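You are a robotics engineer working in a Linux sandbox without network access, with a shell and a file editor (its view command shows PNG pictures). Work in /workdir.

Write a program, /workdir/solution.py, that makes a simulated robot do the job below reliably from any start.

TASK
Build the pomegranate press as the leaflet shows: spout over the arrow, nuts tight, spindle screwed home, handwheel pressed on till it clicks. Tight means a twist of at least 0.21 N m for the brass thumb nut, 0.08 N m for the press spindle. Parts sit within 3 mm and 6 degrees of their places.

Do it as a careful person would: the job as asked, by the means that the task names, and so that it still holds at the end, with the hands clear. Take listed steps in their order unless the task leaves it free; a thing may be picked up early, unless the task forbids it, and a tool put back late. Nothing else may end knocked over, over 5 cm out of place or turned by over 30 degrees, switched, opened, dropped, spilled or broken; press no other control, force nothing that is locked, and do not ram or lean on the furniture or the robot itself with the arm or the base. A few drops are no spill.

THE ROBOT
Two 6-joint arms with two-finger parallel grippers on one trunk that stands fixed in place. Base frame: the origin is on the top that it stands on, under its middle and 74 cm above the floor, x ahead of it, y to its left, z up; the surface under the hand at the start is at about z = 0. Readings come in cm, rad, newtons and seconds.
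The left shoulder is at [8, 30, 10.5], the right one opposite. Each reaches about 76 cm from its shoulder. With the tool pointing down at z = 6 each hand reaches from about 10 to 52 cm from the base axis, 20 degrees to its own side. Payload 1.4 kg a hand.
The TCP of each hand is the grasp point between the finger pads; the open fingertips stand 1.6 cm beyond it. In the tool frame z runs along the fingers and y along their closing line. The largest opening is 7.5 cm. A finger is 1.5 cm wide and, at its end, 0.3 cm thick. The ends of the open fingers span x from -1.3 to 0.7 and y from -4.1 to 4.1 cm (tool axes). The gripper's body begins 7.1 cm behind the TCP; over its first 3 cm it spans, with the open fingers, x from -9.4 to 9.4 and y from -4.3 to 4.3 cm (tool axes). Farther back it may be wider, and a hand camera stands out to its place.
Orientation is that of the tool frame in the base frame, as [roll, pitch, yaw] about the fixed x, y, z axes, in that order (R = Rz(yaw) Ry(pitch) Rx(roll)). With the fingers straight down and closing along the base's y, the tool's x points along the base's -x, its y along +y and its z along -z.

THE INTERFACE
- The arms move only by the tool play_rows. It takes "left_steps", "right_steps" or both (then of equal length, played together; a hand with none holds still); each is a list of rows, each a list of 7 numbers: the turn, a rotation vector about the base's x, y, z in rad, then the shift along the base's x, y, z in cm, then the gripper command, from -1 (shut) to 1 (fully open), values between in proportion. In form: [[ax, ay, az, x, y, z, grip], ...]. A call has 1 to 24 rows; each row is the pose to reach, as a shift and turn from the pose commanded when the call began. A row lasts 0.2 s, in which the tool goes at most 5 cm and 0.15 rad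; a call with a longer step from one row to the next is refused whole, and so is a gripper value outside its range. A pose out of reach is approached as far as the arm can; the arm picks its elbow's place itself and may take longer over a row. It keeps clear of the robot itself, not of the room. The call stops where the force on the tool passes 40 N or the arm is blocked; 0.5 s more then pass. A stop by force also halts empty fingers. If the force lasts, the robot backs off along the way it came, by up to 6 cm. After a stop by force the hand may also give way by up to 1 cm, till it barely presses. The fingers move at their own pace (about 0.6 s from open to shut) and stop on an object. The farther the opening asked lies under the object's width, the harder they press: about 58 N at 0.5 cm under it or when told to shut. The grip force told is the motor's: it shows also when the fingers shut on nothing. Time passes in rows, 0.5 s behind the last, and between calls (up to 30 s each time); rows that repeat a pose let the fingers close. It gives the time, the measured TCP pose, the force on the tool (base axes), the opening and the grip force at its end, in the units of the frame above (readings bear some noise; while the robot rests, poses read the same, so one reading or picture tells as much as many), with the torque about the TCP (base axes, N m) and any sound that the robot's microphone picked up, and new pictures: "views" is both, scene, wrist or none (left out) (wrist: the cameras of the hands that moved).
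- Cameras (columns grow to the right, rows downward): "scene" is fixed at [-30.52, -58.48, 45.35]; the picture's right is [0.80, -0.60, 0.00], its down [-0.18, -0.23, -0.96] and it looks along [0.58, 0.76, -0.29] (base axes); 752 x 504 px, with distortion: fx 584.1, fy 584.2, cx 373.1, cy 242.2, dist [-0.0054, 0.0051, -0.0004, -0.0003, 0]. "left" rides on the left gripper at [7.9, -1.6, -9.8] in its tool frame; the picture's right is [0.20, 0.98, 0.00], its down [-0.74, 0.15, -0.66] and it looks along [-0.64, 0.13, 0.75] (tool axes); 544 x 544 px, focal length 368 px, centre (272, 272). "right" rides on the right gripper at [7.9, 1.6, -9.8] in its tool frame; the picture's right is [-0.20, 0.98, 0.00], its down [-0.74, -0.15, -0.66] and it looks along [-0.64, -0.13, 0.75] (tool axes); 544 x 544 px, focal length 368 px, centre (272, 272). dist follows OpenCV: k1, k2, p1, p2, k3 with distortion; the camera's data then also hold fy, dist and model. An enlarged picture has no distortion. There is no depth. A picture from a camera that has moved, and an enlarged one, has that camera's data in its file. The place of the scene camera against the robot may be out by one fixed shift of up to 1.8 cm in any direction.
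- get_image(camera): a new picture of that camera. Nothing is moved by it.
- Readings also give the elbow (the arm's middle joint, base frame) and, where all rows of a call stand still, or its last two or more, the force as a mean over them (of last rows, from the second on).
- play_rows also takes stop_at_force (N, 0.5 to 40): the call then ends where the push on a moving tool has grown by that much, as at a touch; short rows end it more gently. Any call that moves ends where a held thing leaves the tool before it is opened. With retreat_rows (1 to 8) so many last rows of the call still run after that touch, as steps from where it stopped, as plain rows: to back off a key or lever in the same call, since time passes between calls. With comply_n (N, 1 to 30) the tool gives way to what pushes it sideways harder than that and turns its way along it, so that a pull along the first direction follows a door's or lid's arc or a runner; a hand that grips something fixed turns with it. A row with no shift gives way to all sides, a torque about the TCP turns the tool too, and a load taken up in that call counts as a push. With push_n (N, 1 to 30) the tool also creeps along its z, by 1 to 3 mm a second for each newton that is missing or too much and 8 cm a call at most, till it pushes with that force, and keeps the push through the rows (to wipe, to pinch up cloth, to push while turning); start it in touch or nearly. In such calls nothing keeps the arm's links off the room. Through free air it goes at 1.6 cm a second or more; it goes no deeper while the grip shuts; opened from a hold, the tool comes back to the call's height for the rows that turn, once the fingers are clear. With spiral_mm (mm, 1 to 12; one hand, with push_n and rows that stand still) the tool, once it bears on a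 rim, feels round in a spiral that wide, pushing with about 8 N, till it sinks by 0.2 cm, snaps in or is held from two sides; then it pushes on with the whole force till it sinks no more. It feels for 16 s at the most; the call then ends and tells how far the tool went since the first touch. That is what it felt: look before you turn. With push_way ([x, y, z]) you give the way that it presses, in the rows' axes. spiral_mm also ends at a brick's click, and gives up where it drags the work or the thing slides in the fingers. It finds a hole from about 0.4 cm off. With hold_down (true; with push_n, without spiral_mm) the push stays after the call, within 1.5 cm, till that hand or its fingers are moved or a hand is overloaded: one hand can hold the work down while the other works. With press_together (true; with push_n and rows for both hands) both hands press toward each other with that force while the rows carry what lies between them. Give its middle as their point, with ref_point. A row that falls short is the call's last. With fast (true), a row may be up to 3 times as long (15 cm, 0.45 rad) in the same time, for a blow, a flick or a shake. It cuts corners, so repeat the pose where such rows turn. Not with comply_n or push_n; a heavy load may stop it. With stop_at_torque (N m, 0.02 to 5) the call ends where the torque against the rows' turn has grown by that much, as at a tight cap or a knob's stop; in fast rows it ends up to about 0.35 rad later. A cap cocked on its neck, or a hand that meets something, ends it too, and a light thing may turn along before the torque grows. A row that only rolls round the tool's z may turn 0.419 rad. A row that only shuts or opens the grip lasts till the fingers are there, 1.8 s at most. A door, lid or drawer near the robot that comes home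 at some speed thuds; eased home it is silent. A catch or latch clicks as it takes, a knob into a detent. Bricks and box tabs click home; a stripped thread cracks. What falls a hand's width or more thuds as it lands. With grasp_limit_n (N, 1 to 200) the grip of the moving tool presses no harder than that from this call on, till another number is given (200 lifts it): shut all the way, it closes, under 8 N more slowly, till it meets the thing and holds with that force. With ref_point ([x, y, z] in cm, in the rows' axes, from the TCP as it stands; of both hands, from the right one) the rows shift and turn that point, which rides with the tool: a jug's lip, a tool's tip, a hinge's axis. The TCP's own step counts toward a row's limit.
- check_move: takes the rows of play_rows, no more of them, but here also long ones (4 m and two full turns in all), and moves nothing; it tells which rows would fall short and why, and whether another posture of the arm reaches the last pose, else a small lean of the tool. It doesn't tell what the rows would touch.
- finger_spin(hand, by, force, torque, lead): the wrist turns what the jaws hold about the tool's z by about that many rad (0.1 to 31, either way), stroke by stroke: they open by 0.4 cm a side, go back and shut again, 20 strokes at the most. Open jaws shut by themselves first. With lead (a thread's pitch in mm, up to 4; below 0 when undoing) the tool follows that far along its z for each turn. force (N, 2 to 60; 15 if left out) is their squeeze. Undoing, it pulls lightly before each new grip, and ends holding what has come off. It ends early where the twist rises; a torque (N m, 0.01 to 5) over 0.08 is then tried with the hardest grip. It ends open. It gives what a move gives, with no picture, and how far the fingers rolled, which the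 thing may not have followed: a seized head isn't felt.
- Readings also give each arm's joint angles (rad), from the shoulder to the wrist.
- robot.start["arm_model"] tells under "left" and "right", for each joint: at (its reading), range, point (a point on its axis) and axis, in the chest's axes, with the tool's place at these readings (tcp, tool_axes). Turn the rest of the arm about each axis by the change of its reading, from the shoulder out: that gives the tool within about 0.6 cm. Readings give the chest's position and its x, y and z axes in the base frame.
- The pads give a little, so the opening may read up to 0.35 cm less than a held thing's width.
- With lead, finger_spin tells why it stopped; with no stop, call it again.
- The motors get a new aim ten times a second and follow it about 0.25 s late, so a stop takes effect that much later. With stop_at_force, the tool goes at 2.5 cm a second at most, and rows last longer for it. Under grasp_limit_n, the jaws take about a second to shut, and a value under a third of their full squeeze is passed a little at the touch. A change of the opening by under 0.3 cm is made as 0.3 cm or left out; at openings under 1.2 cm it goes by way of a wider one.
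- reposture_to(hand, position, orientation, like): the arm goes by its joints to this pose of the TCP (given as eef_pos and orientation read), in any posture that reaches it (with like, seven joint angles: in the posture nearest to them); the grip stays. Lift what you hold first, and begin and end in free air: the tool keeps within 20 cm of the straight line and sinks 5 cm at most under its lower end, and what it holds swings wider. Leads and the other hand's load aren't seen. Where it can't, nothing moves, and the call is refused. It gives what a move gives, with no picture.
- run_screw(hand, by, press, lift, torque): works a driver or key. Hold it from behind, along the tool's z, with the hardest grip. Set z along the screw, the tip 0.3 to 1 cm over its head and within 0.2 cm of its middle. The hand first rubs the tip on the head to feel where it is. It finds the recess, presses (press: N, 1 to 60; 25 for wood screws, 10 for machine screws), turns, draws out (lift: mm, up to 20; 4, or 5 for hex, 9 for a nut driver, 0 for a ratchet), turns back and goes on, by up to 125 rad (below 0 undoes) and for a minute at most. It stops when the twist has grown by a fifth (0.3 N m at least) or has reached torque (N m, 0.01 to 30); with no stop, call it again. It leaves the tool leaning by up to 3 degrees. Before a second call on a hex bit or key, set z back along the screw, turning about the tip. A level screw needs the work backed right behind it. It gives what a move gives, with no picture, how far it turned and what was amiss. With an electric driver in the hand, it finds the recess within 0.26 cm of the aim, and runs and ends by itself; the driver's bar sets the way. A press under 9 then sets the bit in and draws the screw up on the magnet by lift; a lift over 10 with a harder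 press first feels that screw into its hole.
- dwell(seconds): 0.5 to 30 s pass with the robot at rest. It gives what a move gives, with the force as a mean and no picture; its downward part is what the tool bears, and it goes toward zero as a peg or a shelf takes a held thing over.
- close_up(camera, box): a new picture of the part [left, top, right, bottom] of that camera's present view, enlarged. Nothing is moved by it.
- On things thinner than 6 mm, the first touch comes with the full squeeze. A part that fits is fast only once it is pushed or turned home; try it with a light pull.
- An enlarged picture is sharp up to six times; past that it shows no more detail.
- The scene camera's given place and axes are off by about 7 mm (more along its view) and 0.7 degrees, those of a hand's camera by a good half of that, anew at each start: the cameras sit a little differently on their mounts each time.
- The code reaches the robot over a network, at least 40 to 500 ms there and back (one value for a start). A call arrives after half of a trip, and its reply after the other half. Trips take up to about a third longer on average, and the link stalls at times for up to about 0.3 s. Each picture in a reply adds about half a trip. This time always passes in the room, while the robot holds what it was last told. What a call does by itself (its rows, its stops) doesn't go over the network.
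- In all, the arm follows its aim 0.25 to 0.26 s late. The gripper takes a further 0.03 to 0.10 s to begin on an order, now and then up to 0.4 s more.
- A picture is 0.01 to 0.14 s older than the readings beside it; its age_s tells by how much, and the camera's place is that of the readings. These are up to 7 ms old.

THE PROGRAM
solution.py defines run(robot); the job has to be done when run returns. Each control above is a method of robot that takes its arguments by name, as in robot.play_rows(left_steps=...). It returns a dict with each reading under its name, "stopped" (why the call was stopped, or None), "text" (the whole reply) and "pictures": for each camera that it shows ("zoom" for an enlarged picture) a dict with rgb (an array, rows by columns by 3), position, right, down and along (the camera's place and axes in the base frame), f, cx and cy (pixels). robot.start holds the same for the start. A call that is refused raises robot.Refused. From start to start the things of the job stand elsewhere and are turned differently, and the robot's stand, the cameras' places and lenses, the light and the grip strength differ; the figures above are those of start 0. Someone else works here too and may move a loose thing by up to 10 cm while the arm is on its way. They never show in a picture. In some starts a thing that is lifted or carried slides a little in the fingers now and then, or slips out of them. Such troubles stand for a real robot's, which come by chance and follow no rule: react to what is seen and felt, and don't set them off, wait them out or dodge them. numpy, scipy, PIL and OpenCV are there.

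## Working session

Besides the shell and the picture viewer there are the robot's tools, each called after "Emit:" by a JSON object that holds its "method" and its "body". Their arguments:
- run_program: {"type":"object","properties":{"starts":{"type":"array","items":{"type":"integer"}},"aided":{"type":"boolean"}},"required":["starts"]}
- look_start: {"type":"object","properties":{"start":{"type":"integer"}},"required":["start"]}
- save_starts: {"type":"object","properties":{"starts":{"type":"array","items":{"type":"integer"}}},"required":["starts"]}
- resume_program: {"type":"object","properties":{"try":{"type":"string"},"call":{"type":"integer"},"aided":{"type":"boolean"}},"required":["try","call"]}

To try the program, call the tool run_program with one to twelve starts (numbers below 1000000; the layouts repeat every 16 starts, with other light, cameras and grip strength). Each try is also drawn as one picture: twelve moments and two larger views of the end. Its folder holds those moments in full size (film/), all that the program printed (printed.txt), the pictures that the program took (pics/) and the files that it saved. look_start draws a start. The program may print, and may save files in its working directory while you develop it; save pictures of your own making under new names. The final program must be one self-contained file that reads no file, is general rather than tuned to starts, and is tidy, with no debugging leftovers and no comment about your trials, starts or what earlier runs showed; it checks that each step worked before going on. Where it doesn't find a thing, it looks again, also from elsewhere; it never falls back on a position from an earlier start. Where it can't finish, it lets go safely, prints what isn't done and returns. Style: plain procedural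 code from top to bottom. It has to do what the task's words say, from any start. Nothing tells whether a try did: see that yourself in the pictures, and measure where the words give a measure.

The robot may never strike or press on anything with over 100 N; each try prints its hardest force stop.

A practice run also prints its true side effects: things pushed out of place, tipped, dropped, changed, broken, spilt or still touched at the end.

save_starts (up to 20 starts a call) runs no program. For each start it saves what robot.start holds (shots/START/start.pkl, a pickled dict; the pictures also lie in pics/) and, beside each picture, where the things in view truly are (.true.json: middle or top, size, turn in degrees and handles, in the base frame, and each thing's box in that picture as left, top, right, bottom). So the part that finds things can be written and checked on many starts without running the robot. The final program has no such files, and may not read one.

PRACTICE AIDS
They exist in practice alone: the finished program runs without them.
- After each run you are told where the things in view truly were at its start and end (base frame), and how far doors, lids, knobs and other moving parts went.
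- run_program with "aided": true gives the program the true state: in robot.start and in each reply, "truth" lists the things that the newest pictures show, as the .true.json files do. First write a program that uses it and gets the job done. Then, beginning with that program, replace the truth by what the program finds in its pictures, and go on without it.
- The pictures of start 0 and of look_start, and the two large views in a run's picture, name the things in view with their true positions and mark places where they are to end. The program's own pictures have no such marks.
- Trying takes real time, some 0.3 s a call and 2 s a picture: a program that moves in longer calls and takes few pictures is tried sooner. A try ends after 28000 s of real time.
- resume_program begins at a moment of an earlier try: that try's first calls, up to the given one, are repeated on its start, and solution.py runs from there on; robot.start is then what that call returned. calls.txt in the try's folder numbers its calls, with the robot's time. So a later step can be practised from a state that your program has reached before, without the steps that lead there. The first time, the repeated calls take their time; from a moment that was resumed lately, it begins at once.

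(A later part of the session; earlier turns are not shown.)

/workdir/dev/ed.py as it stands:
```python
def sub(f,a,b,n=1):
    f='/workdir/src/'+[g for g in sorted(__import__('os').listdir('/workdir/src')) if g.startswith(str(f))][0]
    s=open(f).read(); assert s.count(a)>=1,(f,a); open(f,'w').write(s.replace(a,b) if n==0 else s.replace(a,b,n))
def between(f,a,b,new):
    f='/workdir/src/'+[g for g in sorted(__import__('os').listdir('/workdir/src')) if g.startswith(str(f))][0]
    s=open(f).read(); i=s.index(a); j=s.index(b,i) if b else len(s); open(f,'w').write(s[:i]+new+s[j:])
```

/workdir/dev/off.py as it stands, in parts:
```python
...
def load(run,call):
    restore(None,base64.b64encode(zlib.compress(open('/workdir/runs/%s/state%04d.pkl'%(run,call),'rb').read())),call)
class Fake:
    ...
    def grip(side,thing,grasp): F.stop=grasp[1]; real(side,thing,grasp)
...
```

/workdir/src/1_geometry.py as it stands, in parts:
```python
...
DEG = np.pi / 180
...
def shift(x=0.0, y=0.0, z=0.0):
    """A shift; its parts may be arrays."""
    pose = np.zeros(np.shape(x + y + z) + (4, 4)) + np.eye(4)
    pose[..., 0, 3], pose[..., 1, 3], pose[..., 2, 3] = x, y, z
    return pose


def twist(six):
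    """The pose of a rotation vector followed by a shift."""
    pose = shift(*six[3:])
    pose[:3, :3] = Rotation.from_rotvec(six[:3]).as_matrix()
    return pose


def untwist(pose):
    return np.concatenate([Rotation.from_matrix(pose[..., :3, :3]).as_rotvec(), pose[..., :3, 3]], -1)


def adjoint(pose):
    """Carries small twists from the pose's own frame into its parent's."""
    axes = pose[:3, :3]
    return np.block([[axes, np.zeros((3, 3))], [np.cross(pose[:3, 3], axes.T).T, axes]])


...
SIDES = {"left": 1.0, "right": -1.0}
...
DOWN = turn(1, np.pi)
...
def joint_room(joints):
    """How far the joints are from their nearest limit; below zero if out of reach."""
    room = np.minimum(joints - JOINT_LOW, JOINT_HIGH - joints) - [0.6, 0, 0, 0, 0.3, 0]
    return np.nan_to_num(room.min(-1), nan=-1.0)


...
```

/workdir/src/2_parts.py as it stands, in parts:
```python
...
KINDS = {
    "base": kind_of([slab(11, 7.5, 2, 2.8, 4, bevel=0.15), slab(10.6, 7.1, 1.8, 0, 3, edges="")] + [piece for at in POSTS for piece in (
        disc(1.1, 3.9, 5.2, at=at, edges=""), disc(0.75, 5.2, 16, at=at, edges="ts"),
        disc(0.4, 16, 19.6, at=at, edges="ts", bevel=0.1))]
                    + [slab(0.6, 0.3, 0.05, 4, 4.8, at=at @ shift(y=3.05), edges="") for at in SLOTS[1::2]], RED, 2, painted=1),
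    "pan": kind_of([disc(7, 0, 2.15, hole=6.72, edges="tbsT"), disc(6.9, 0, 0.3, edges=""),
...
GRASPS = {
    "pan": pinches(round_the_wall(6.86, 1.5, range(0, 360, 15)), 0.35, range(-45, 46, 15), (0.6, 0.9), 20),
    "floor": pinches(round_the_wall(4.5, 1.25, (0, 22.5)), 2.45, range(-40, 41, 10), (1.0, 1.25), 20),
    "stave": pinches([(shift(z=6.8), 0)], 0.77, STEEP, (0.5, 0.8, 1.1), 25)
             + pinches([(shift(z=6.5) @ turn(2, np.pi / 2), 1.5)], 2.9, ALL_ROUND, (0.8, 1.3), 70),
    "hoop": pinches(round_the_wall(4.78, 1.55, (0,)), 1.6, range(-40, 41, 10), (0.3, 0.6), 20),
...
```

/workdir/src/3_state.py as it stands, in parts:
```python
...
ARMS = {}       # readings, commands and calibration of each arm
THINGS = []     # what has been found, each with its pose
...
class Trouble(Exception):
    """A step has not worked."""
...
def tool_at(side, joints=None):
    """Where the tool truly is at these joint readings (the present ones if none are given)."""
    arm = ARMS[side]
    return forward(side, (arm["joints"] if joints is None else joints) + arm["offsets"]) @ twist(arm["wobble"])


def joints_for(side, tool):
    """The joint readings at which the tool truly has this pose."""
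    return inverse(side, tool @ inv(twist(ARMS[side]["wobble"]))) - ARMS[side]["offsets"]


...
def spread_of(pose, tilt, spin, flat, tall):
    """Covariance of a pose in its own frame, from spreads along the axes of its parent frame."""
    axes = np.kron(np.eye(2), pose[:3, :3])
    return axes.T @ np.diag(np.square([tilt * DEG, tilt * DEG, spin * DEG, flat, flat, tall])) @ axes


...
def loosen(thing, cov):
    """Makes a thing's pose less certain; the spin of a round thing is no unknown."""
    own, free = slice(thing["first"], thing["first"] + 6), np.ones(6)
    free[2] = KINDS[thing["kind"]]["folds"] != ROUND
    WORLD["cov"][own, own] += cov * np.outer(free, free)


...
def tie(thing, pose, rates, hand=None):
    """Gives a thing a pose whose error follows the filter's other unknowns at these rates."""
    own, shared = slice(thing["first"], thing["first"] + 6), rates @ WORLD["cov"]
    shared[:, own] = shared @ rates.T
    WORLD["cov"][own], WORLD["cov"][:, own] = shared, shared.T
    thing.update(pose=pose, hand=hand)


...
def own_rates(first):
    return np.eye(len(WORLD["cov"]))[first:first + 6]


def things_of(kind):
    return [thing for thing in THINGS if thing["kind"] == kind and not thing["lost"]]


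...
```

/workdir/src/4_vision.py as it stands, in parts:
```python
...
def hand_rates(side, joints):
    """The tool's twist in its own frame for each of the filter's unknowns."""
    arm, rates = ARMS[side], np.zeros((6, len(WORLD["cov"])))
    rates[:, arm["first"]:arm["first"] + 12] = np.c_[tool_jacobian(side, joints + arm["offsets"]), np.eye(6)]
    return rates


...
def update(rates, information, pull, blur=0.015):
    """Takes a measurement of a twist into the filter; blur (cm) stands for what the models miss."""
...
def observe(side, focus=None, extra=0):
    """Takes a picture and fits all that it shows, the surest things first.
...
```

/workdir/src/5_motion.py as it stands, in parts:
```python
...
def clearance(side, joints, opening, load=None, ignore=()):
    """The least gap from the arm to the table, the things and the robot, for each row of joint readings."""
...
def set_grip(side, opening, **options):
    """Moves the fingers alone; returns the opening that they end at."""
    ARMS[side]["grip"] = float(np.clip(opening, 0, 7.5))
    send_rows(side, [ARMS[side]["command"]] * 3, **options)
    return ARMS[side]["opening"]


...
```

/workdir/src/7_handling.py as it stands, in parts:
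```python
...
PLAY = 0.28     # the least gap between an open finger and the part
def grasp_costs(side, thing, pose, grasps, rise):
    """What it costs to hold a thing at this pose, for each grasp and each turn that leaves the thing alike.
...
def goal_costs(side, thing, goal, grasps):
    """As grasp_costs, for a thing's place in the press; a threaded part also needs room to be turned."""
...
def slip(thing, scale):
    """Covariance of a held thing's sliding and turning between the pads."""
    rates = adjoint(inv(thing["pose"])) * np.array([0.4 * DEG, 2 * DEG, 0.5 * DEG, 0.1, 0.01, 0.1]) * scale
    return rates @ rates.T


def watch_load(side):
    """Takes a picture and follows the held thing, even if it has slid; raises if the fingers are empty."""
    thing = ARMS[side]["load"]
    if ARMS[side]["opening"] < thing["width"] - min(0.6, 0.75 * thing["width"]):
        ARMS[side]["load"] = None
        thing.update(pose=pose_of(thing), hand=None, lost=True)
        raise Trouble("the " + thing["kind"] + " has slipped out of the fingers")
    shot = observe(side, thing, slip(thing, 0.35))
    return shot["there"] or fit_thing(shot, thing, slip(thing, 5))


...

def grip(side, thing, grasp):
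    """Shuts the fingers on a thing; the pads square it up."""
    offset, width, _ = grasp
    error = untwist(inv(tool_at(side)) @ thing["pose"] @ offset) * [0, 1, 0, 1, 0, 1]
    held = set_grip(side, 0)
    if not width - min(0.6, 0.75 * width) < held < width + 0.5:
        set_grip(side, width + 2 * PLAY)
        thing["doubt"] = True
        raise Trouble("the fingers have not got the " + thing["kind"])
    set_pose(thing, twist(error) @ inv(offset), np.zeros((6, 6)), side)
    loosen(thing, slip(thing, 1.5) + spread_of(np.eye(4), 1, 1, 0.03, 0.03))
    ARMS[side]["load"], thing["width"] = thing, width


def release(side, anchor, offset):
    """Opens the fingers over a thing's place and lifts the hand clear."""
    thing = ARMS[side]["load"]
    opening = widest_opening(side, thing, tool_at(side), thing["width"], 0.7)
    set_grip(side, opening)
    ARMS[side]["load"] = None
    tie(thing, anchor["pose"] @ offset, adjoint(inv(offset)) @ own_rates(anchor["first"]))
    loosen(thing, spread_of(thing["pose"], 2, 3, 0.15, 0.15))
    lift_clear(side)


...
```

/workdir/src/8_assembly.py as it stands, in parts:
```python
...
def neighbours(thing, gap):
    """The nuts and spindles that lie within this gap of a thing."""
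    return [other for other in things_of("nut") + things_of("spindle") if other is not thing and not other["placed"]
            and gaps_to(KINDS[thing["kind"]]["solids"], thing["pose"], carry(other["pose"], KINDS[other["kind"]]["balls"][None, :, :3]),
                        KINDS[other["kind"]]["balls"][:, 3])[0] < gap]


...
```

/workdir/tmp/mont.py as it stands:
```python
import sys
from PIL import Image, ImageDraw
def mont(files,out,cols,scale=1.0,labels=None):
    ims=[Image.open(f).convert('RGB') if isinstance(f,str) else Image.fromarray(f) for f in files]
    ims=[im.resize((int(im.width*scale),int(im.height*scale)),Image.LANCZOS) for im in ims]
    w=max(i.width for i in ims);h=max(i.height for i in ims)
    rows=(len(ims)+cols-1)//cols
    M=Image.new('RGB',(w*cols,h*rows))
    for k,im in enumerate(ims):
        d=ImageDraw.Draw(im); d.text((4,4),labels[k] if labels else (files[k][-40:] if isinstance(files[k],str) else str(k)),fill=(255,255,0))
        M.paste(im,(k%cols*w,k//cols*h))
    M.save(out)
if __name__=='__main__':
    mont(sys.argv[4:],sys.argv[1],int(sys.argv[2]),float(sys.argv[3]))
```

```bash
cd /workdir; grep -E "plan|sink|feel|RESULT|TROUBLE|SAYS|STOP|in hand|DUMP" runs/017_start32/notes.txt | awk -F: '$1>400' | cut -c1-200; echo; grep -E "plan|sink|feel|RESULT|TROUBLE|SAYS|STOP|in hand|DUMP|line up" runs/017_start34/notes.txt | awk -F: '($1>255 && $1<312) || $1>545' | cut -c1-200
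```

```text
409: in hand [ 0.01 -0.02  0.01 -0.02  0.02 -0.05] 0.70
419: sink 0.10 [ 0.    0.17 -0.11] [0.   0.03 0.03] T[29.9, 32.4, 9.3] y0.0 t1
420: sink 0.30 [-0.13 -0.24  0.35] [ 0.04 -0.01 -0.12] T[29.9, 32.4, 8.6] y0.0 t0
421: sink 0 [ 0.02 -0.06 -0.23] [-0.03 -0.06  0.02] T[29.8, 32.4, 8.6] y0.0 t0
424: RESULT stave [-0.19 -0.19 -0.14] [-0.09 -0.   -0.05] T[29.8, 32.4, 8.6] y0.0 t0 T[29.8, 28.0, 5.3] y-90.0 t0
424: DUMP state0424.pkl stave
424: plan hoop 0 2.15 0.96 grasp [ 0.   -0.17  0.   -0.31  4.78  1.8 ] False
438: in hand [ 0.01 -0.01 -0.   -0.03  0.03  0.06] 1.51
448: sink 0.10 [ 0.09  0.06 -0.  ] [-0.07  0.01 -0.12] T[29.7, 28.0, 12.5] y-86.0 t1
449: sink 0.30 [ 0.01 -0.51  0.  ] [ 0.26  0.02 -0.12] T[30.0, 28.0, 11.8] y-85.0 t0
450: sink 0 [-0.06 -0.35 -0.  ] [ 0.01 -0.15  0.06] T[29.8, 27.9, 11.8] y-86.0 t1
453: RESULT hoop [-0.02 -0.6  -0.  ] [ 0.02 -0.04 -0.1 ] T[29.8, 27.9, 11.8] y-86.0 t0 T[29.8, 28.0, 5.3] y-90.0 t0
453: DUMP state0453.pkl hoop
453: plan plunger 0 1.27 0.69 grasp [ 0.   -0.35  0.   -0.35  0.    5.39] False
469: in hand [-0.   -0.    0.    0.   -0.    0.06] 2.07
488: sink 0.10 [ 0.06 -0.26  0.  ] [-0.08  0.06  0.05] T[29.7, 28.0, 16.3] y-123.0 t0
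489: sink 0.30 [ 0.02 -0.43  0.  ] [ 0.05 -0.02  0.07] T[29.9, 28.0, 10.4] y-123.0 t0
490: sink 0 [-0.16 -0.27  0.  ] [ 0.02 -0.01  0.01] T[29.8, 28.0, 10.4] y-123.0 t0
493: RESULT plunger [ 0.06 -0.48  0.  ] [-0.05  0.01  0.12] T[29.9, 28.0, 10.4] y-123.0 t0 T[29.8, 28.0, 5.3] y-90.0 t0
493: DUMP state0493.pkl plunger
493: TROUBLE no grasp takes the bar to its place
493: TROUBLE no grasp takes the bar to its place
493: DUMP state0493.pkl crash

257: line up [ 0.24  0.22 -0.06] [ 0.08 -0.07  0.02] T[26.8, 11.3, 10.3] y-126.0 t0
260: line up [0.24 0.29 0.09] [ 0.03  0.02 -0.02] T[26.7, 11.3, 10.3] y-126.0 t0
261: sink 0.10 [ 0.54 -0.93 -0.06] [0.14 0.12 0.69] T[26.6, 11.4, 10.0] y-126.0 t1
263: feel 0.25 [ 0.56 -1.44  0.21] [0.22 0.22 1.29] T[26.6, 11.6, 10.0] y-126.0 t2
269: line up [ 0.39 -0.07  0.31] [0.02 0.25 0.04] T[26.5, 11.4, 10.3] y-126.0 t0
271: line up [ 0.18 -0.25  0.21] [0.   0.16 0.04] T[26.6, 11.4, 10.3] y-126.0 t0
274: line up [ 0.03  0.14 -0.04] [-0.06  0.01  0.  ] T[26.7, 11.3, 10.3] y-126.0 t0
275: sink 0.10 [ 0.23 -1.11 -0.19] [0.24 0.1  0.71] T[26.8, 11.5, 10.0] y-127.0 t1
277: feel 0.35 [ 0.21 -0.88 -0.19] [0.31 0.15 1.33] T[26.9, 11.5, 9.9] y-127.0 t1
280: line up [ 0.18  0.04 -0.43] [-0.01 -0.07  0.11] T[26.8, 11.2, 10.4] y-127.0 t0
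281: sink 0.10 [ 0.31 -1.19 -0.14] [0.37 0.16 0.7 ] T[26.9, 11.6, 9.9] y-127.0 t1
283: feel 0.50 [ 0.39 -0.88  0.21] [0.26 0.22 1.34] T[26.8, 11.6, 10.0] y-126.0 t1
289: line up [ 0.28 -0.31  0.1 ] [ 0.14  0.06 -0.11] T[26.8, 11.4, 10.2] y-126.0 t0
291: line up [0.26 0.04 0.07] [0.03 0.05 0.09] T[26.7, 11.4, 10.4] y-127.0 t0
291: TROUBLE the stave does not go into its place
297: line up [ 0.15 -0.36 -0.21] [ 0.06 -0.05  0.03] T[30.0, -25.8, 5.4] y-173.0 t0
299: line up [ 0.15 -0.1  -0.31] [ 0.01  0.03 -0.11] T[30.0, -25.7, 4.4] y-173.0 t1
300: sink 0.20 [-0.07 -0.    0.02] [ 0.03 -0.03  0.09] T[30.0, -25.7, 3.8] y-172.0 t1
303: plan stave 1 1.84 0.55 grasp [ 0.   -0.52  0.   -0.42  0.    7.13] False
547: line up [ 0.13 -0.02  0.11] [-0.04  0.02  0.06] T[26.9, 5.1, 10.4] y-44.0 t1
548: sink 0.10 [ 0.12  0.22 -0.06] [ 0.05  0.04 -0.18] T[26.9, 5.0, 9.1] y-45.0 t1
549: sink 0.30 [-0.01 -0.34  0.02] [ 0.15  0.01 -0.09] T[26.9, 5.0, 8.6] y-45.0 t1
550: sink 0 [-0.   -0.23  0.02] [ 0.09  0.04 -0.  ] T[26.9, 5.0, 8.6] y-45.0 t1
553: RESULT stave [-0.25  1.11 -0.53] [-0.09 -0.03 -0.13] T[26.9, 5.1, 8.6] y-45.0 t0 T[30.0, 8.2, 5.3] y-135.0 t0
553: DUMP state0553.pkl stave
553: plan hoop 1 2.95 0.96 grasp [ 0.55 -0.    3.09  0.36  4.78  2.06] False
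567: in hand [-0.   -0.    0.   -0.09 -0.02 -0.04] 1.52
572: line up [ 0.02  0.04 -0.  ] [ 0.02 -0.1  -0.07] T[29.8, 8.2, 15.0] y-64.0 t0
576: line up [-0.18 -0.08  0.  ] [ 0.01 -0.2  -0.13] T[29.8, 8.3, 13.6] y-64.0 t1
581: line up [-0.16 -0.42 -0.  ] [ 0.05 -0.11 -0.06] T[29.8, 8.2, 13.7] y-64.0 t1
585: line up [-0.27  0.14  0.  ] [ 0.01 -0.07 -0.  ] T[29.9, 8.2, 13.7] y-64.0 t1
586: sink 0.10 [-0.04  0.21  0.  ] [0.09 0.02 0.  ] T[29.8, 8.1, 12.7] y-64.0 t1
587: sink 0.30 [-0.03  0.33  0.  ] [ 0.02 -0.03 -0.11] T[29.9, 8.2, 11.8] y-64.0 t0
588: sink 0 [ 0.08 -0.07 -0.  ] [ 0.05  0.   -0.02] T[29.9, 8.1, 11.9] y-64.0 t1
591: RESULT hoop [ 0.08  0.69 -0.  ] [ 0.01  0.   -0.15] T[29.9, 8.2, 11.8] y-64.0 t0 T[30.0, 8.2, 5.3] y-135.0 t0
591: DUMP state0591.pkl hoop
591: plan plunger 0 1.28 0.61 grasp [ 0.   -0.35  0.   -0.35  0.    5.39] False
606: in hand [ 0.    0.   -0.   -0.07  0.02 -0.1 ] 2.08
612: line up [ 0.07 -0.09 -0.  ] [ 0.06 -0.15 -0.12] T[29.8, 8.0, 18.5] y139.0 t0
616: line up [-0.05  0.1   0.  ] [-0.07  0.05 -0.06] T[29.9, 8.3, 17.2] y139.0 t0
617: sink 0.10 [-0.12  0.22 -0.  ] [ 0.05 -0.04 -0.06] T[30.0, 8.2, 16.1] y139.0 t0
618: sink 0.30 [-0.13 -0.18 -0.  ] [ 0.14 -0.14  0.06] T[29.9, 8.1, 10.4] y139.0 t0
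619: sink 0 [-0.02 -0.18  0.  ] [-0.03  0.01  0.02] T[29.8, 8.3, 10.4] y139.0 t0
622: RESULT plunger [ 0.07 -0.42 -0.  ] [-0.25 -0.07  0.13] T[29.8, 8.3, 10.4] y139.0 t0 T[30.0, 8.2, 5.3] y-135.0 t0
622: TROUBLE the plunger does not sit in its place
622: plan plunger 0 1.23 0.57 grasp [ 0.   -0.35  0.   -0.35  0.    5.39] False
636: in hand [-0.   -0.02  0.   -0.02 -0.01  0.03] 2.08
641: line up [-0.23  0.5  -0.  ] [ 0.03 -0.02 -0.03] T[30.0, 8.1, 18.6] y139.0 t1
646: line up [-0.09  0.22  0.  ] [-0.1   0.09 -0.04] T[29.9, 8.3, 17.2] y139.0 t0
650: line up [-0.04  0.04  0.  ] [-0.03  0.09 -0.05] T[30.0, 8.3, 17.2] y139.0 t0
652: line up [-0.07  0.1   0.  ] [-0.11  0.08 -0.06] T[29.9, 8.3, 17.2] y139.0 t0
653: sink 0.10 [-0.03  0.25  0.  ] [-0.07  0.05 -0.13] T[29.9, 8.3, 16.0] y139.0 t1
654: sink 0.30 [-0.1  -0.55  0.  ] [ 0.26 -0.03  0.1 ] T[30.1, 8.2, 10.4] y139.0 t0
655: sink 0 [-0.09 -0.44 -0.  ] [ 0.2   0.07 -0.02] T[30.0, 8.2, 10.4] y139.0 t0
658: RESULT plunger [ 0.03 -0.4  -0.  ] [-0.08  0.04  0.14] T[30.0, 8.2, 10.4] y139.0 t0 T[30.0, 8.2, 5.3] y-135.0 t0
658: DUMP state0658.pkl plunger
658: plan bar 0 3.35 1.65 grasp [0.   0.52 0.   1.38 0.   1.77] False
671: in hand [-0.01 -0.    0.    0.08 -0.02  0.01] 3.38
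677: line up [ 0.36  0.02 -0.1 ] [ 0.02  0.07 -0.05] T[29.9, 8.0, 21.9] y90.0 t0
680: line up [ 0.25  0.18 -0.13] [0.04 0.05 0.08] T[29.9, 8.0, 20.7] y90.0 t0
681: sink 0.10 [ 0.14 -0.1   0.01] [-0.06  0.03 -0.14] T[30.0, 8.1, 19.4] y90.0 t0
682: sink 0.30 [-0.77  0.31  0.05] [-0.05 -0.06  0.22] T[30.0, 8.0, 16.8] y90.0 t1
684: feel 0.25 [-0.5   0.87 -0.28] [-0.23  0.08  0.22] T[30.0, 7.9, 16.8] y90.0 t1
685: sink 0.50 [-0.51  0.82 -0.05] [-0.14 -0.04  0.18] T[30.0, 7.9, 16.8] y90.0 t1
686: sink 0 [0.09 0.58 0.07] [-0.1   0.    0.08] T[29.9, 7.9, 16.9] y90.0 t0
689: RESULT bar [-1.1   0.01  0.1 ] [-0.03  0.04  0.01] T[29.9, 8.0, 16.8] y90.0 t0 
689: DUMP state0689.pkl bar
689: plan washer 1 3.24 1.00 grasp [ 0.   -0.7   0.   -0.76  0.    1.05] False
701: in hand [ 0.   -0.01 -0.    0.04  0.01 -0.09] 2.12
709: line up [0.33 0.05 0.  ] [-0.08  0.18 -0.04] T[29.8, 17.3, 21.7] y-6.0 t1
711: line up [0.35 0.   0.  ] [-0.1   0.15  0.1 ] T[29.8, 17.3, 21.8] y-6.0 t1
714: line up [0.25 0.39 0.  ] [-0.06  0.14 -0.03] T[29.9, 17.4, 19.8] y-6.0 t1
719: line up [ 0.08  0.09 -0.  ] [-0.03 -0.04  0.01] T[30.1, 17.3, 19.9] y-6.0 t1
720: sink 0.10 [ 0.14 -1.57 -0.  ] [ 0.27 -0.    0.95] T[30.2, 17.6, 19.8] y-7.0 t1
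722: feel 0.25 [ 0.11 -0.54  0.  ] [-0.  -0.   1.4] T[30.1, 17.3, 19.7] y-7.0 t1
727: line up [ 0.2   0.36 -0.  ] [-0.07 -0.08 -0.01] T[30.2, 17.3, 19.8] y-7.0 t1
730: line up [ 0.21  0.2  -0.  ] [ 0.   -0.03 -0.05] T[30.2, 17.4, 19.7] y-7.0 t1
731: sink 0.10 [ 0.11 -1.71 -0.  ] [ 0.2  -0.02  0.94] T[30.2, 17.6, 19.8] y-7.0 t1
733: feel 0.35 [ 0.12 -0.91 -0.  ] [0.18 0.01 1.47] T[30.2, 17.6, 19.8] y-7.0 t1
736: line up [ 0.36  0.34 -0.  ] [0.01 0.08 0.02] T[30.1, 17.5, 19.9] y-7.0 t1
737: sink 0.10 [ 0.22 -1.58 -0.  ] [0.26 0.03 0.99] T[30.2, 17.7, 19.8] y-7.0 t1
739: feel 0.50 [ 0.09 -0.21  0.  ] [-0.15  0.02  1.45] T[30.0, 17.4, 19.7] y-7.0 t1
743: line up [ 0.19  0.05 -0.  ] [-0.01  0.07  0.04] T[30.1, 17.5, 19.9] y-7.0 t1
743: TROUBLE the washer does not go into its place
744: TROUBLE there is no room to put the washer down
744: DUMP state0744.pkl crash
```

View /workdir/runs/017_start34/film.png

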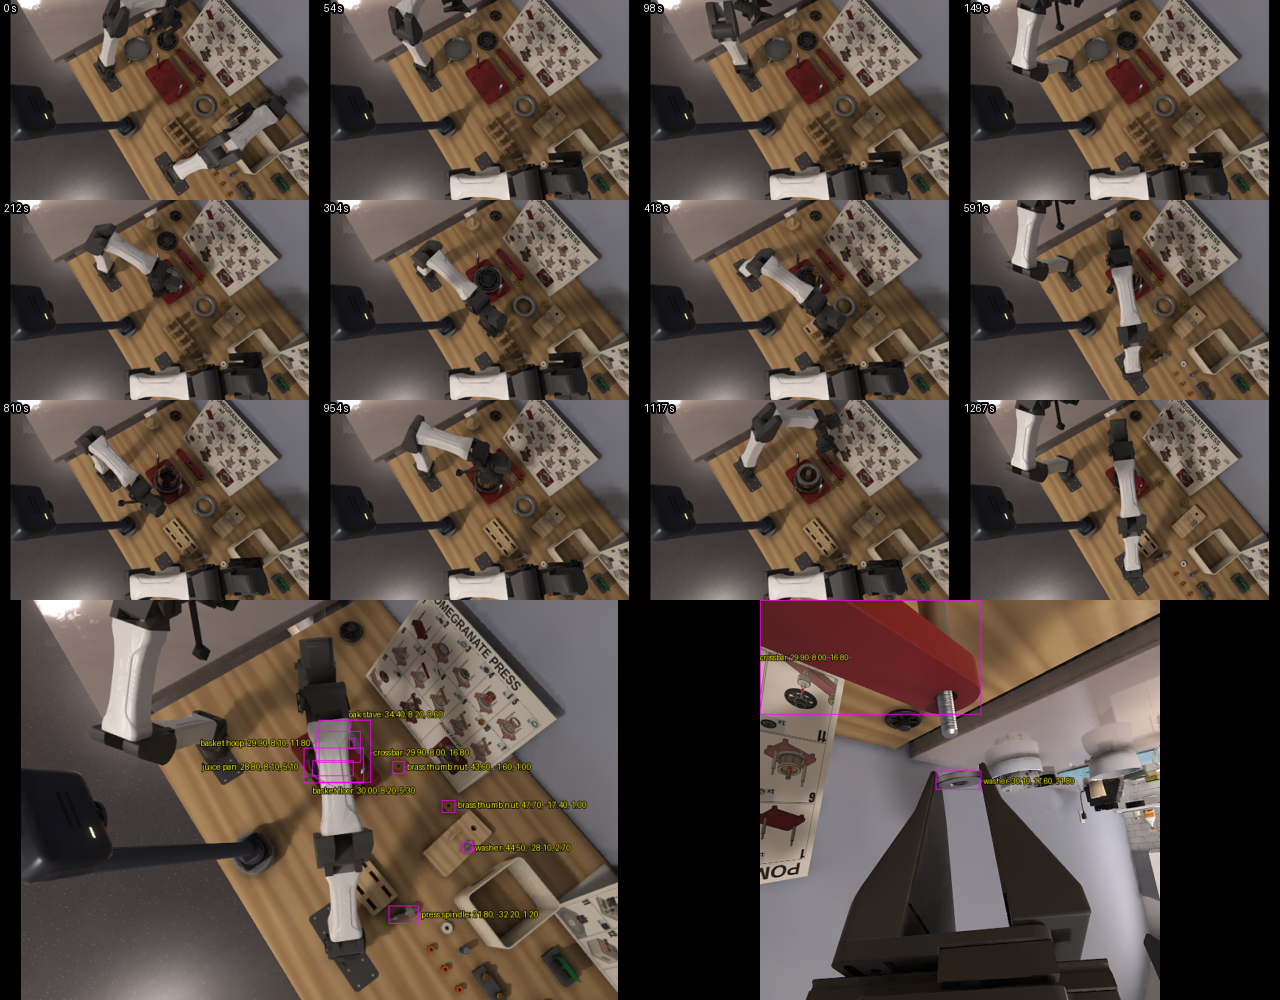

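```bash
cd /workdir && ls -la --time-style=full-iso runs/017_start32/{notes.txt,film.png,solution.py} runs/017_start34/{notes.txt,film.png} runs/016_start32/film.png solution.py; ls -la --time-style=full-iso runs/017_start34/state*.pkl | head -20; grep -E "fits|plan|in hand|line up" runs/017_start34/notes.txt | awk -F: '($1>228 && $1<262)' | cut -c1-260
```

```text
-rw-r--r-- 1 agent agent 1320520 1970-01-01 00:00:00.000000000 +0000 runs/016_start32/film.png
-rw-r--r-- 1 agent agent 1332262 1970-01-01 00:00:00.000000000 +0000 runs/017_start32/film.png
-rw-r--r-- 1 agent agent   59465 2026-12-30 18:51:20.926982690 +0000 runs/017_start32/notes.txt
-rw-r--r-- 1 agent agent   93153 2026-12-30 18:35:23.070354278 +0000 runs/017_start32/solution.py
-rw-r--r-- 1 agent agent 1459347 1970-01-01 00:00:00.000000000 +0000 runs/017_start34/film.png
-rw-r--r-- 1 agent agent   98222 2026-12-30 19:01:10.662423902 +0000 runs/017_start34/notes.txt
-rw-r--r-- 1 agent agent   93153 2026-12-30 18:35:08.132409834 +0000 solution.py
-rw-r--r-- 1 agent agent 249751 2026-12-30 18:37:45.225095828 +0000 runs/017_start34/state0057.pkl
-rw-r--r-- 1 agent agent 249761 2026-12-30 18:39:00.376134637 +0000 runs/017_start34/state0096.pkl
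-rw-r--r-- 1 agent agent 249775 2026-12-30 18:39:50.332550469 +0000 runs/017_start34/state0133.pkl
-rw-r--r-- 1 agent agent 249827 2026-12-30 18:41:00.946096226 +0000 runs/017_start34/state0161.pkl
-rw-r--r-- 1 agent agent 249844 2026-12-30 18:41:56.185095286 +0000 runs/017_start34/state0193.pkl
-rw-r--r-- 1 agent agent 249848 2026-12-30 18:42:45.114632423 +0000 runs/017_start34/state0223.pkl
-rw-r--r-- 1 agent agent 249865 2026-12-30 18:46:31.416147176 +0000 runs/017_start34/state0331.pkl
-rw-r--r-- 1 agent agent 249877 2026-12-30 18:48:28.061312337 +0000 runs/017_start34/state0388.pkl
-rw-r--r-- 1 agent agent 249888 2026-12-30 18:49:16.617926288 +0000 runs/017_start34/state0417.pkl
-rw-r--r-- 1 agent agent 249892 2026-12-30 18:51:07.154120469 +0000 runs/017_start34/state0482.pkl
-rw-r--r-- 1 agent agent 249904 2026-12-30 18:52:59.033272741 +0000 runs/017_start34/state0553.pkl
-rw-r--r-- 1 agent agent 249921 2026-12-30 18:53:59.614055892 +0000 runs/017_start34/state0591.pkl
-rw-r--r-- 1 agent agent 249925 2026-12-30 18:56:04.627559979 +0000 runs/017_start34/state0658.pkl
-rw-r--r-- 1 agent agent 249936 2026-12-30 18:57:52.313627892 +0000 runs/017_start34/state0689.pkl
-rw-r--r-- 1 agent agent 250034 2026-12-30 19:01:10.637155106 +0000 runs/017_start34/state0744.pkl
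229: fits base:0.80/68/2.1 bar:0.71/51/1.7 rack:0.94/91/1.6 pan:0.79/57/0.9 floor:0.86/37/1.1 stave:0.92/17/1.1 stave:0.85/88/1.6 stave:0.92/87/2.2 wheel:0.80/25/0.2 stave:0.93/59/0.6
233: fits base:0.84/56/0.9 bar:0.86/50/0.9 rack:0.94/109/1.8 pan:0.74/45/0.5 floor:0.88/18/0.3 stave:0.81/49/1.3 stave:0.85/82/0.8 stave:0.90/87/1.3 stave:0.96/57/0.9
236: fits base:0.90/91/1.2 bar:0.70/51/1.3 rack:0.54/91/1.4 pan:0.78/60/0.6 floor:0.76/69/1.4 plung:0.93/15/1.2 stave:0.97/20/3.9 stave:0.85/89/3.4 stave:0.92/88/3.3 stave:1.00/11/0.7 wheel:0.80/25/0.5 stave:0.87/52/5.5
236: in hand [ 0.05  0.08  0.09  0.09 -0.11  0.1 ] 0.70
239: fits base:0.94/119/2.9 bar:0.91/42/0.7 pan:0.82/40/0.3 floor:0.96/76/1.1 plung:0.76/54/0.3 stave:0.88/45/1.5 stave:0.91/48/0.9 stave:0.94/59/0.8 wheel:0.79/19/0.8 stave:0.86/77/2.7
243: fits !base:0.25/119/0.7 bar:0.97/52/2.8 pan:1.00/40/0.7 floor:0.94/81/1.4 plung:0.73/51/1.6 stave:0.91/45/1.2 stave:0.88/41/1.4 stave:0.92/59/1.0 wheel:0.82/20/0.5 stave:0.91/77/3.0
243: line up [ 0.13 -2.09  0.07] [ 0.4   0.2  -0.18] T[26.7, 11.6, 17.4] y-126.0 t2
248: fits base:0.88/119/2.7 bar:0.93/47/0.4 pan:0.97/50/0.9 floor:0.97/96/0.6 plung:0.72/51/0.4 stave:0.89/41/0.5 stave:0.90/52/0.4 stave:0.93/59/0.4 !wheel:0.80/10/0.2 stave:0.92/77/0.8
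248: line up [ 0.06  0.05 -0.21] [-0.15  0.04 -0.25] T[26.6, 11.2, 17.4] y-127.0 t0
250: fits base:0.92/122/1.0 bar:0.93/49/0.4 pan:0.91/46/0.4 floor:0.98/88/0.5 plung:0.81/52/0.2 stave:0.88/44/0.5 stave:0.91/50/0.4 stave:0.92/59/0.3 wheel:0.92/12/0.5 stave:0.91/77/0.3
250: line up [-0.03 -0.07 -0.3 ] [0.09 0.03 0.04] T[26.8, 11.4, 17.6] y-127.0 t0
255: fits base:0.89/135/1.5 bar:0.94/38/0.4 pan:0.95/94/1.5 floor:0.89/244/3.1 plung:0.85/50/0.5 stave:0.97/27/0.4 stave:0.86/55/1.1 stave:0.93/75/0.9 stave:0.88/77/1.3
255: line up [ 0.18  0.47 -0.28] [ 0.03 -0.06 -0.24] T[26.8, 11.3, 10.0] y-127.0 t1
257: fits base:0.95/131/3.4 bar:0.91/38/1.0 pan:0.93/92/1.8 floor:0.91/238/2.7 plung:0.87/50/1.7 stave:0.99/29/0.8 stave:0.86/55/1.0 stave:0.93/75/0.7 stave:0.86/77/0.7
257: line up [ 0.24  0.22 -0.06] [ 0.08 -0.07  0.02] T[26.8, 11.3, 10.3] y-126.0 t0
260: fits base:0.89/131/2.1 bar:0.95/39/0.4 pan:0.96/93/1.2 floor:0.89/231/1.4 plung:0.88/50/0.8 stave:0.99/31/0.5 stave:0.85/53/0.6 stave:0.95/75/0.7 stave:0.86/76/0.5
260: line up [0.24 0.29 0.09] [ 0.03  0.02 -0.02] T[26.7, 11.3, 10.3] y-126.0 t0
```

```bash
cd /workdir && R=runs/017_start34; python tmp/mont.py tmp/m.jpg 2 1 $R/v0233.jpg $R/v0236.jpg $R/v0239.jpg $R/v0260.jpg; python - <<'E'
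import pickle,numpy as np
d=pickle.load(open('/workdir/runs/017_start34/log.pkl','rb'))
for i in range(228,244):
    e=d['log'][i-1]; r=e['r']
    st=[(t['centre'],t['yaw'],t['tilt']) for t in r.get('truth') or [] if t['name']=='oak stave' and (t['centre'][2]>4.4 or t['yaw']!=-86)]
    print(i,e['name'],r.get('t'),r.get('right_eef_pos'),r.get('right_orientation'),r.get('right_gripper_width'),r.get('right_force'),[p.get('age_s') for p in r.get('pictures',{}).values()],st[-1:])
E
```

```text
228 play_rows 454.2 [16.42, -16.94, 10.1] [-3.126, 0.562, -1.473] 2.81 [1.9, -1.1, 2.1] [] [([29.9, 12.6, 8.6], 2.0, 0)]
229 get_image None None None None None [0.113] [([29.9, 12.6, 8.6], 2.0, 0)]
230 play_rows 455.9 [16.46, -16.91, 9.6] [-3.14, 0.548, -1.482] 2.81 [1.0, 0.8, 1.8] [] [([29.9, 12.6, 8.6], 2.0, 0)]
231 play_rows 456.9 [16.49, -16.91, 9.66] [-3.133, 0.551, -1.48] 2.81 [1.5, 0.3, 2.6] [] [([29.9, 12.6, 8.6], 2.0, 0)]
232 play_rows 458.9 [16.35, -16.83, 8.14] [-3.128, 0.56, -1.478] 2.81 [2.0, -0.3, 3.5] [] [([29.9, 12.6, 8.6], 2.0, 0)]
233 get_image None None None None None [0.109] [([29.9, 12.6, 8.6], 2.0, 0)]
234 play_rows 461.2 [16.45, -16.83, 8.13] [-3.126, 0.562, -1.478] 0.7 [0.3, 0.4, 1.1] [] [([29.9, 12.6, 8.6], 2.0, 0)]
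235 play_rows 463.4 [16.3, -16.96, 9.89] [-3.135, 0.556, -1.484] 0.7 [-2.3, 1.1, -4.4] [] [([21.9, -25.6, 4.3], -85.0, 0)]
236 get_image None None None None None [0.095] [([21.9, -25.6, 4.3], -85.0, 0)]
237 play_rows 466.7 [16.11, -17.01, 16.54] [3.136, 0.555, -1.491] 0.7 [-1.1, -0.6, -2.6] [] [([21.9, -25.6, 4.3], -85.0, 0)]
238 play_rows 470.0 [25.96, 11.54, 22.05] [3.124, 0.637, -2.208] 0.7 [-2.6, -5.5, -4.7] [] [([21.9, -25.6, 4.3], -85.0, 0)]
239 get_image None None None None None [0.112] [([21.9, -25.6, 4.3], -85.0, 0)]
240 play_rows 471.6 [26.21, 11.92, 21.87] [3.124, 0.614, -2.192] 0.7 [-2.7, -4.6, -5.5] [] [([21.9, -25.6, 4.3], -85.0, 0)]
241 play_rows 472.7 [26.42, 11.75, 21.69] [3.131, 0.609, -2.201] 0.7 [-1.0, -1.5, -2.1] [] [([21.9, -25.6, 4.3], -85.0, 0)]
242 play_rows 473.7 [26.37, 11.82, 21.7] [3.131, 0.611, -2.199] 0.7 [0.0, 1.0, 0.2] [] [([21.9, -25.6, 4.3], -85.0, 0)]
243 get_image None None None None None [0.109] [([21.9, -25.6, 4.3], -85.0, 0)]
```

View /workdir/tmp/m.jpg

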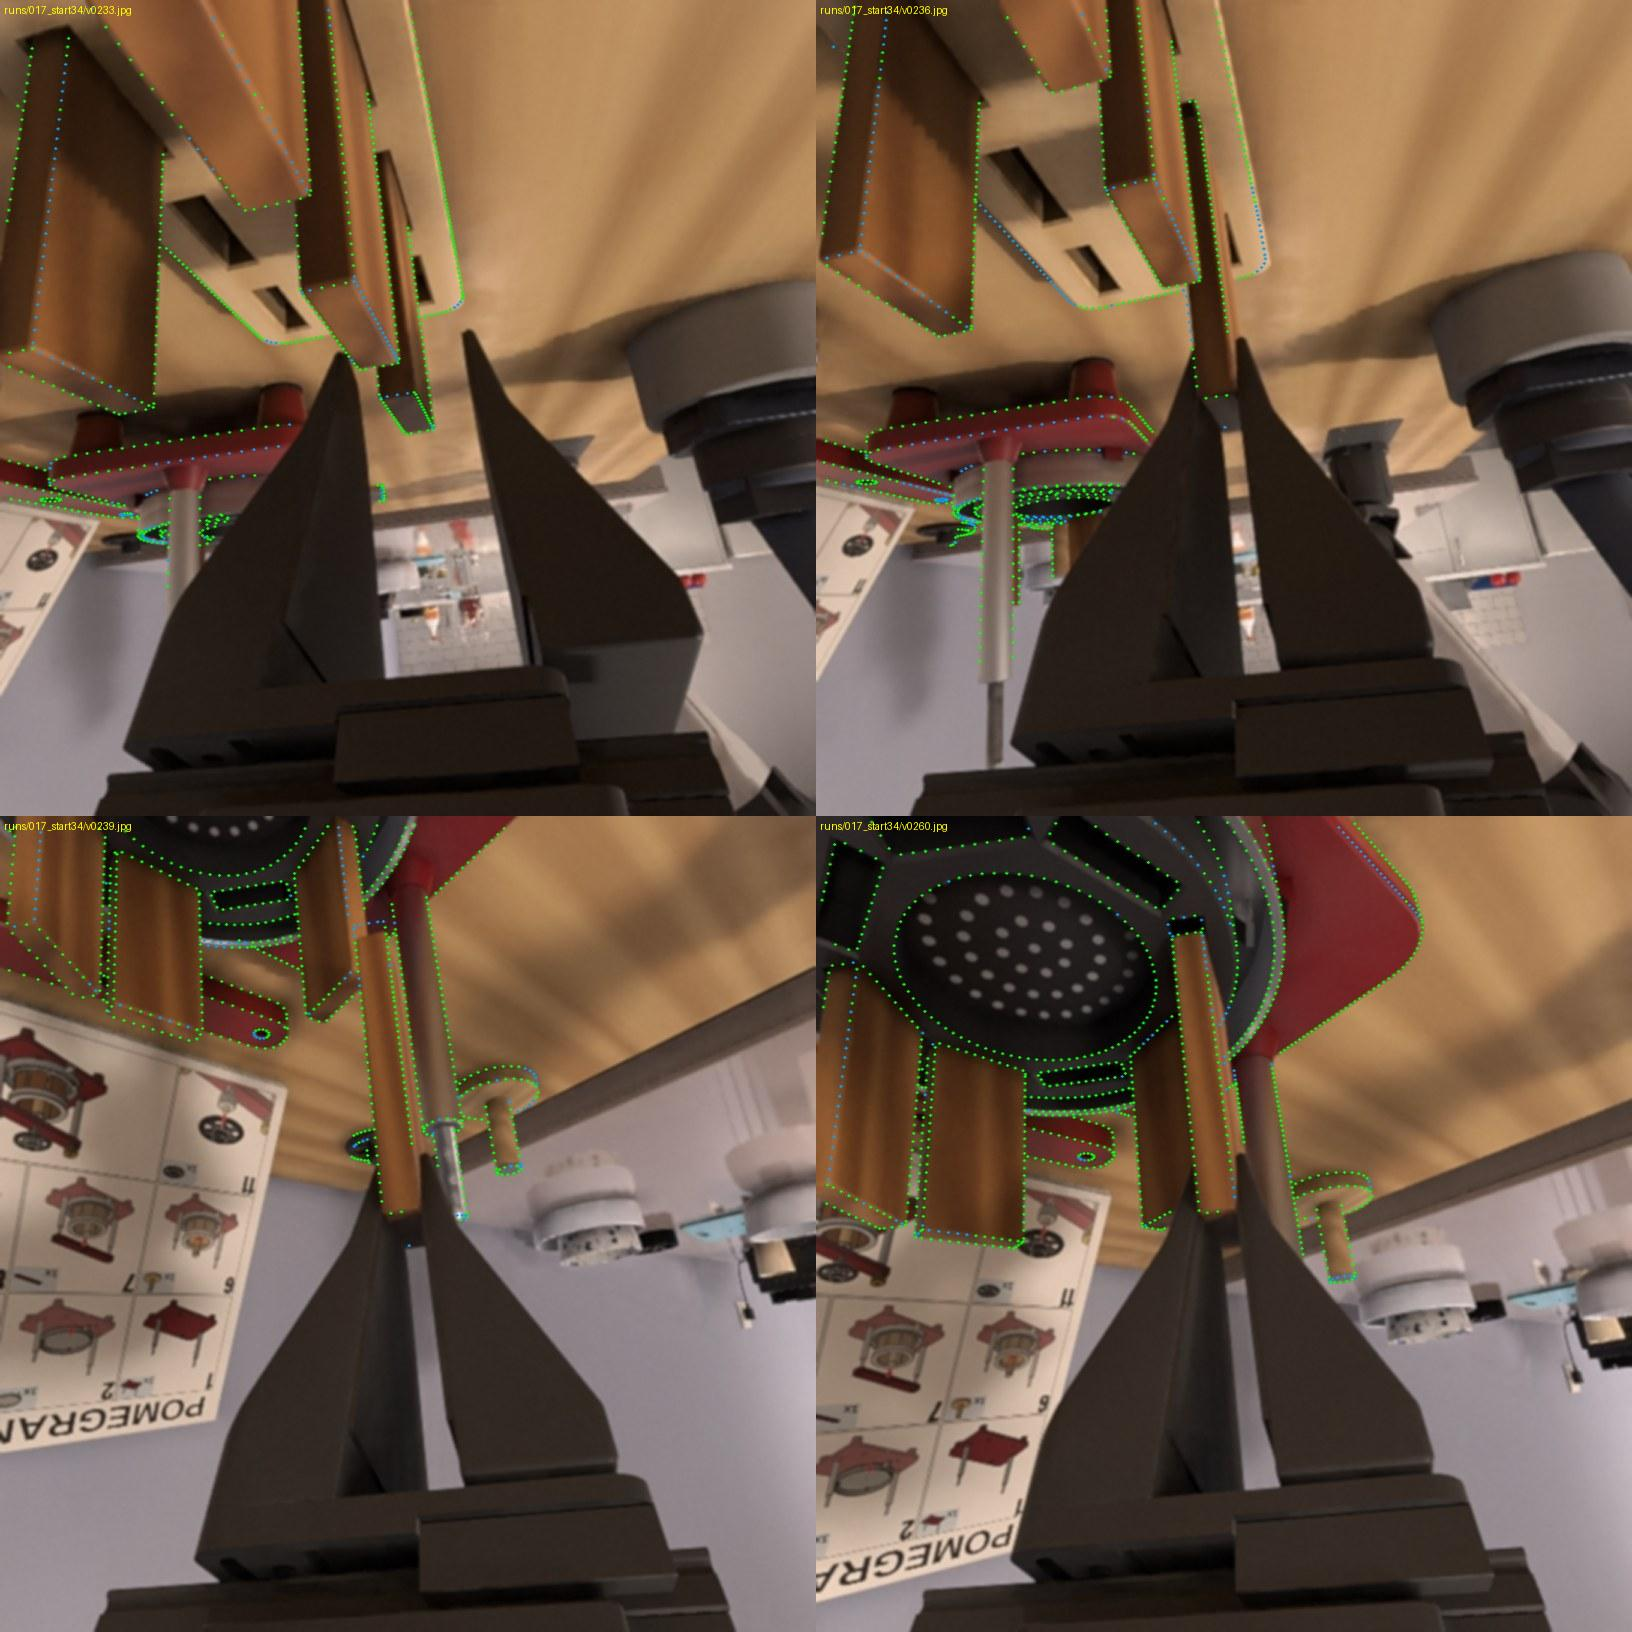

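```bash
cd /workdir && python - <<'E'
exec(open('/workdir/dev/ed.py').read())
sub(7,'''np.array([0.4 * DEG, 2 * DEG, 0.5 * DEG, 0.1, 0.01, 0.1]) * scale
    return rates @ rates.T
''','''np.array([0, 2 * DEG, 0, 0.1, 0, 0.1]) * scale
    return rates @ rates.T


def square_up(thing, kept):
    """The pads keep a held thing square between them: only a share of its skew is kept."""
    keep, frame = np.array([kept, 1, kept, 1, kept, 1]), adjoint(inv(thing["pose"]))
    pose = twist(untwist(thing["pose"] @ thing["grasp"]) * keep) @ inv(thing["grasp"])
    tie(thing, pose, frame * keep @ inv(frame) @ own_rates(thing["first"]), thing["hand"])
    loosen(thing, frame * (1 - keep ** 2) * np.repeat([0.6 * DEG, 0.025], 3) ** 2 @ frame.T)
''')
sub(7,'''    shot = observe(side, thing, slip(thing, 0.35))
''','''    square_up(thing, 0.6)
    shot = observe(side, thing, slip(thing, 0.25))
''')
between(7,'def grip(side, thing, grasp):','def release(','''def grip(side, thing, grasp):
    """Shuts the fingers on a thing, which may nudge it and its neighbours."""
    offset, width, _ = grasp
    frame = inv(tool_at(side)) @ thing["pose"]
    rates = own_rates(thing["first"]) - adjoint(inv(frame)) @ hand_rates(side, ARMS[side]["joints"])
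    if not width - min(0.6, 0.75 * width) < set_grip(side, 0) < width + 0.5:
        set_grip(side, width + 2 * PLAY)
        thing["doubt"] = True
        raise Trouble("the fingers have not got the " + thing["kind"])
    for other in THINGS:
        if not other["placed"] and other["kind"] not in ("base", "room") and norm(other["pose"] - thing["pose"], axis=0)[3] < 15:
            loosen(other, spread_of(other["pose"], 0.2, 0.5, 0.05, 0.01))
    tie(thing, frame, rates, side)
    thing.update(grasp=offset, width=width)
    square_up(thing, 0)
    loosen(thing, slip(thing, 0.6))
    ARMS[side]["load"] = thing


''')
E
cat > tmp/s6.py <<'E'
exec(open('/workdir/dev/off.py').read())
load('017_start32',493)
base=things_of('base')[0]; s=things_of('bar')[0]; goal=base['pose']@shift(z=16)
G=GRASPS['bar']
def lab(i): u=untwist(G[i][0]@DOWN); return (int(round(G[i][0][0,3])),int(round(np.degrees(u[1]))))
for side in SIDES:
    t=grasp_costs(side,s,s['pose'],G,3).min(1); g=goal_costs(side,s,goal,G).min(1)
    print(side,'take',sorted({lab(i) for i in np.flatnonzero(np.isfinite(t))}))
    print(side,'give',sorted({lab(i) for i in np.flatnonzero(np.isfinite(g))}))
    tools=goal@KINDS['bar']['alike']@np.array([g[0] for g in G])[:,None]
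    for z in (0,5.2):
        J=joints_for(side,shift(z=z)@tools); room=joint_room(J)
        print(z,sorted({lab(i)+(k,float(clearance(side,J[i,k],3.96,None,[s])[0].round(1))) for i,k in np.argwhere(room>0.05).tolist() if i%2==0 and lab(i)[0] in (-4,-2,0,2,4)}))
E
python tmp/s6.py
```

```text
left take [(-6, -20), (-6, -10), (-6, 0), (-6, 10), (-6, 20), (-6, 30), (-5, -20), (-5, -10), (-5, 0), (-5, 10), (-5, 20), (-5, 30), (-4, -20), (-4, -10), (-4, 0), (-4, 10), (-4, 20), (-4, 30), (-3, -20), (-3, -10), (-3, 0), (-3, 10), (-3, 20), (-3, 30), (-2, -20), (-2, -10), (-2, 0), (-2, 10), (-2, 20), (-2, 30), (-1, -20), (-1, -10), (-1, 0), (-1, 10), (-1, 20), (-1, 30), (0, -20), (0, -10), (0, 0), (0, 10), (0, 20), (0, 30), (1, -20), (1, -10), (1, 0), (1, 10), (1, 20), (1, 30), (2, -20), (2, -10), (2, 0), (2, 10), (2, 20), (2, 30), (2, 40), (3, -20), (3, -10), (3, 0), (3, 10), (3, 20), (3, 30), (3, 40), (4, -20), (4, -10), (4, 0), (4, 10), (4, 20), (4, 30), (4, 40), (5, -20), (5, -10), (5, 0), (5, 10), (5, 20), (5, 30), (5, 40), (6, -20), (6, -10), (6, 0), (6, 10), (6, 20), (6, 30), (6, 40), (7, 40)]
left give []
0 [(-4, 10, 1, 3.0), (-4, 20, 1, 2.3), (-4, 30, 1, 0.4), (4, -30, 0, 1.0), (4, -20, 0, 3.0), (4, -10, 0, 2.9)]
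5.2 []
right take []
right give [(-7, -60), (-7, -50), (-6, -60), (-5, -60), (-4, -60), (-3, -60), (-2, -60)]
0 [(-4, -60, 1, 0.8), (-4, -50, 1, 1.1), (-2, -60, 1, 0.6), (0, -60, 1, -0.5), (2, -60, 1, -2.3)]
5.2 [(-4, -60, 1, 2.2), (-2, -60, 1, 0.2)]
```

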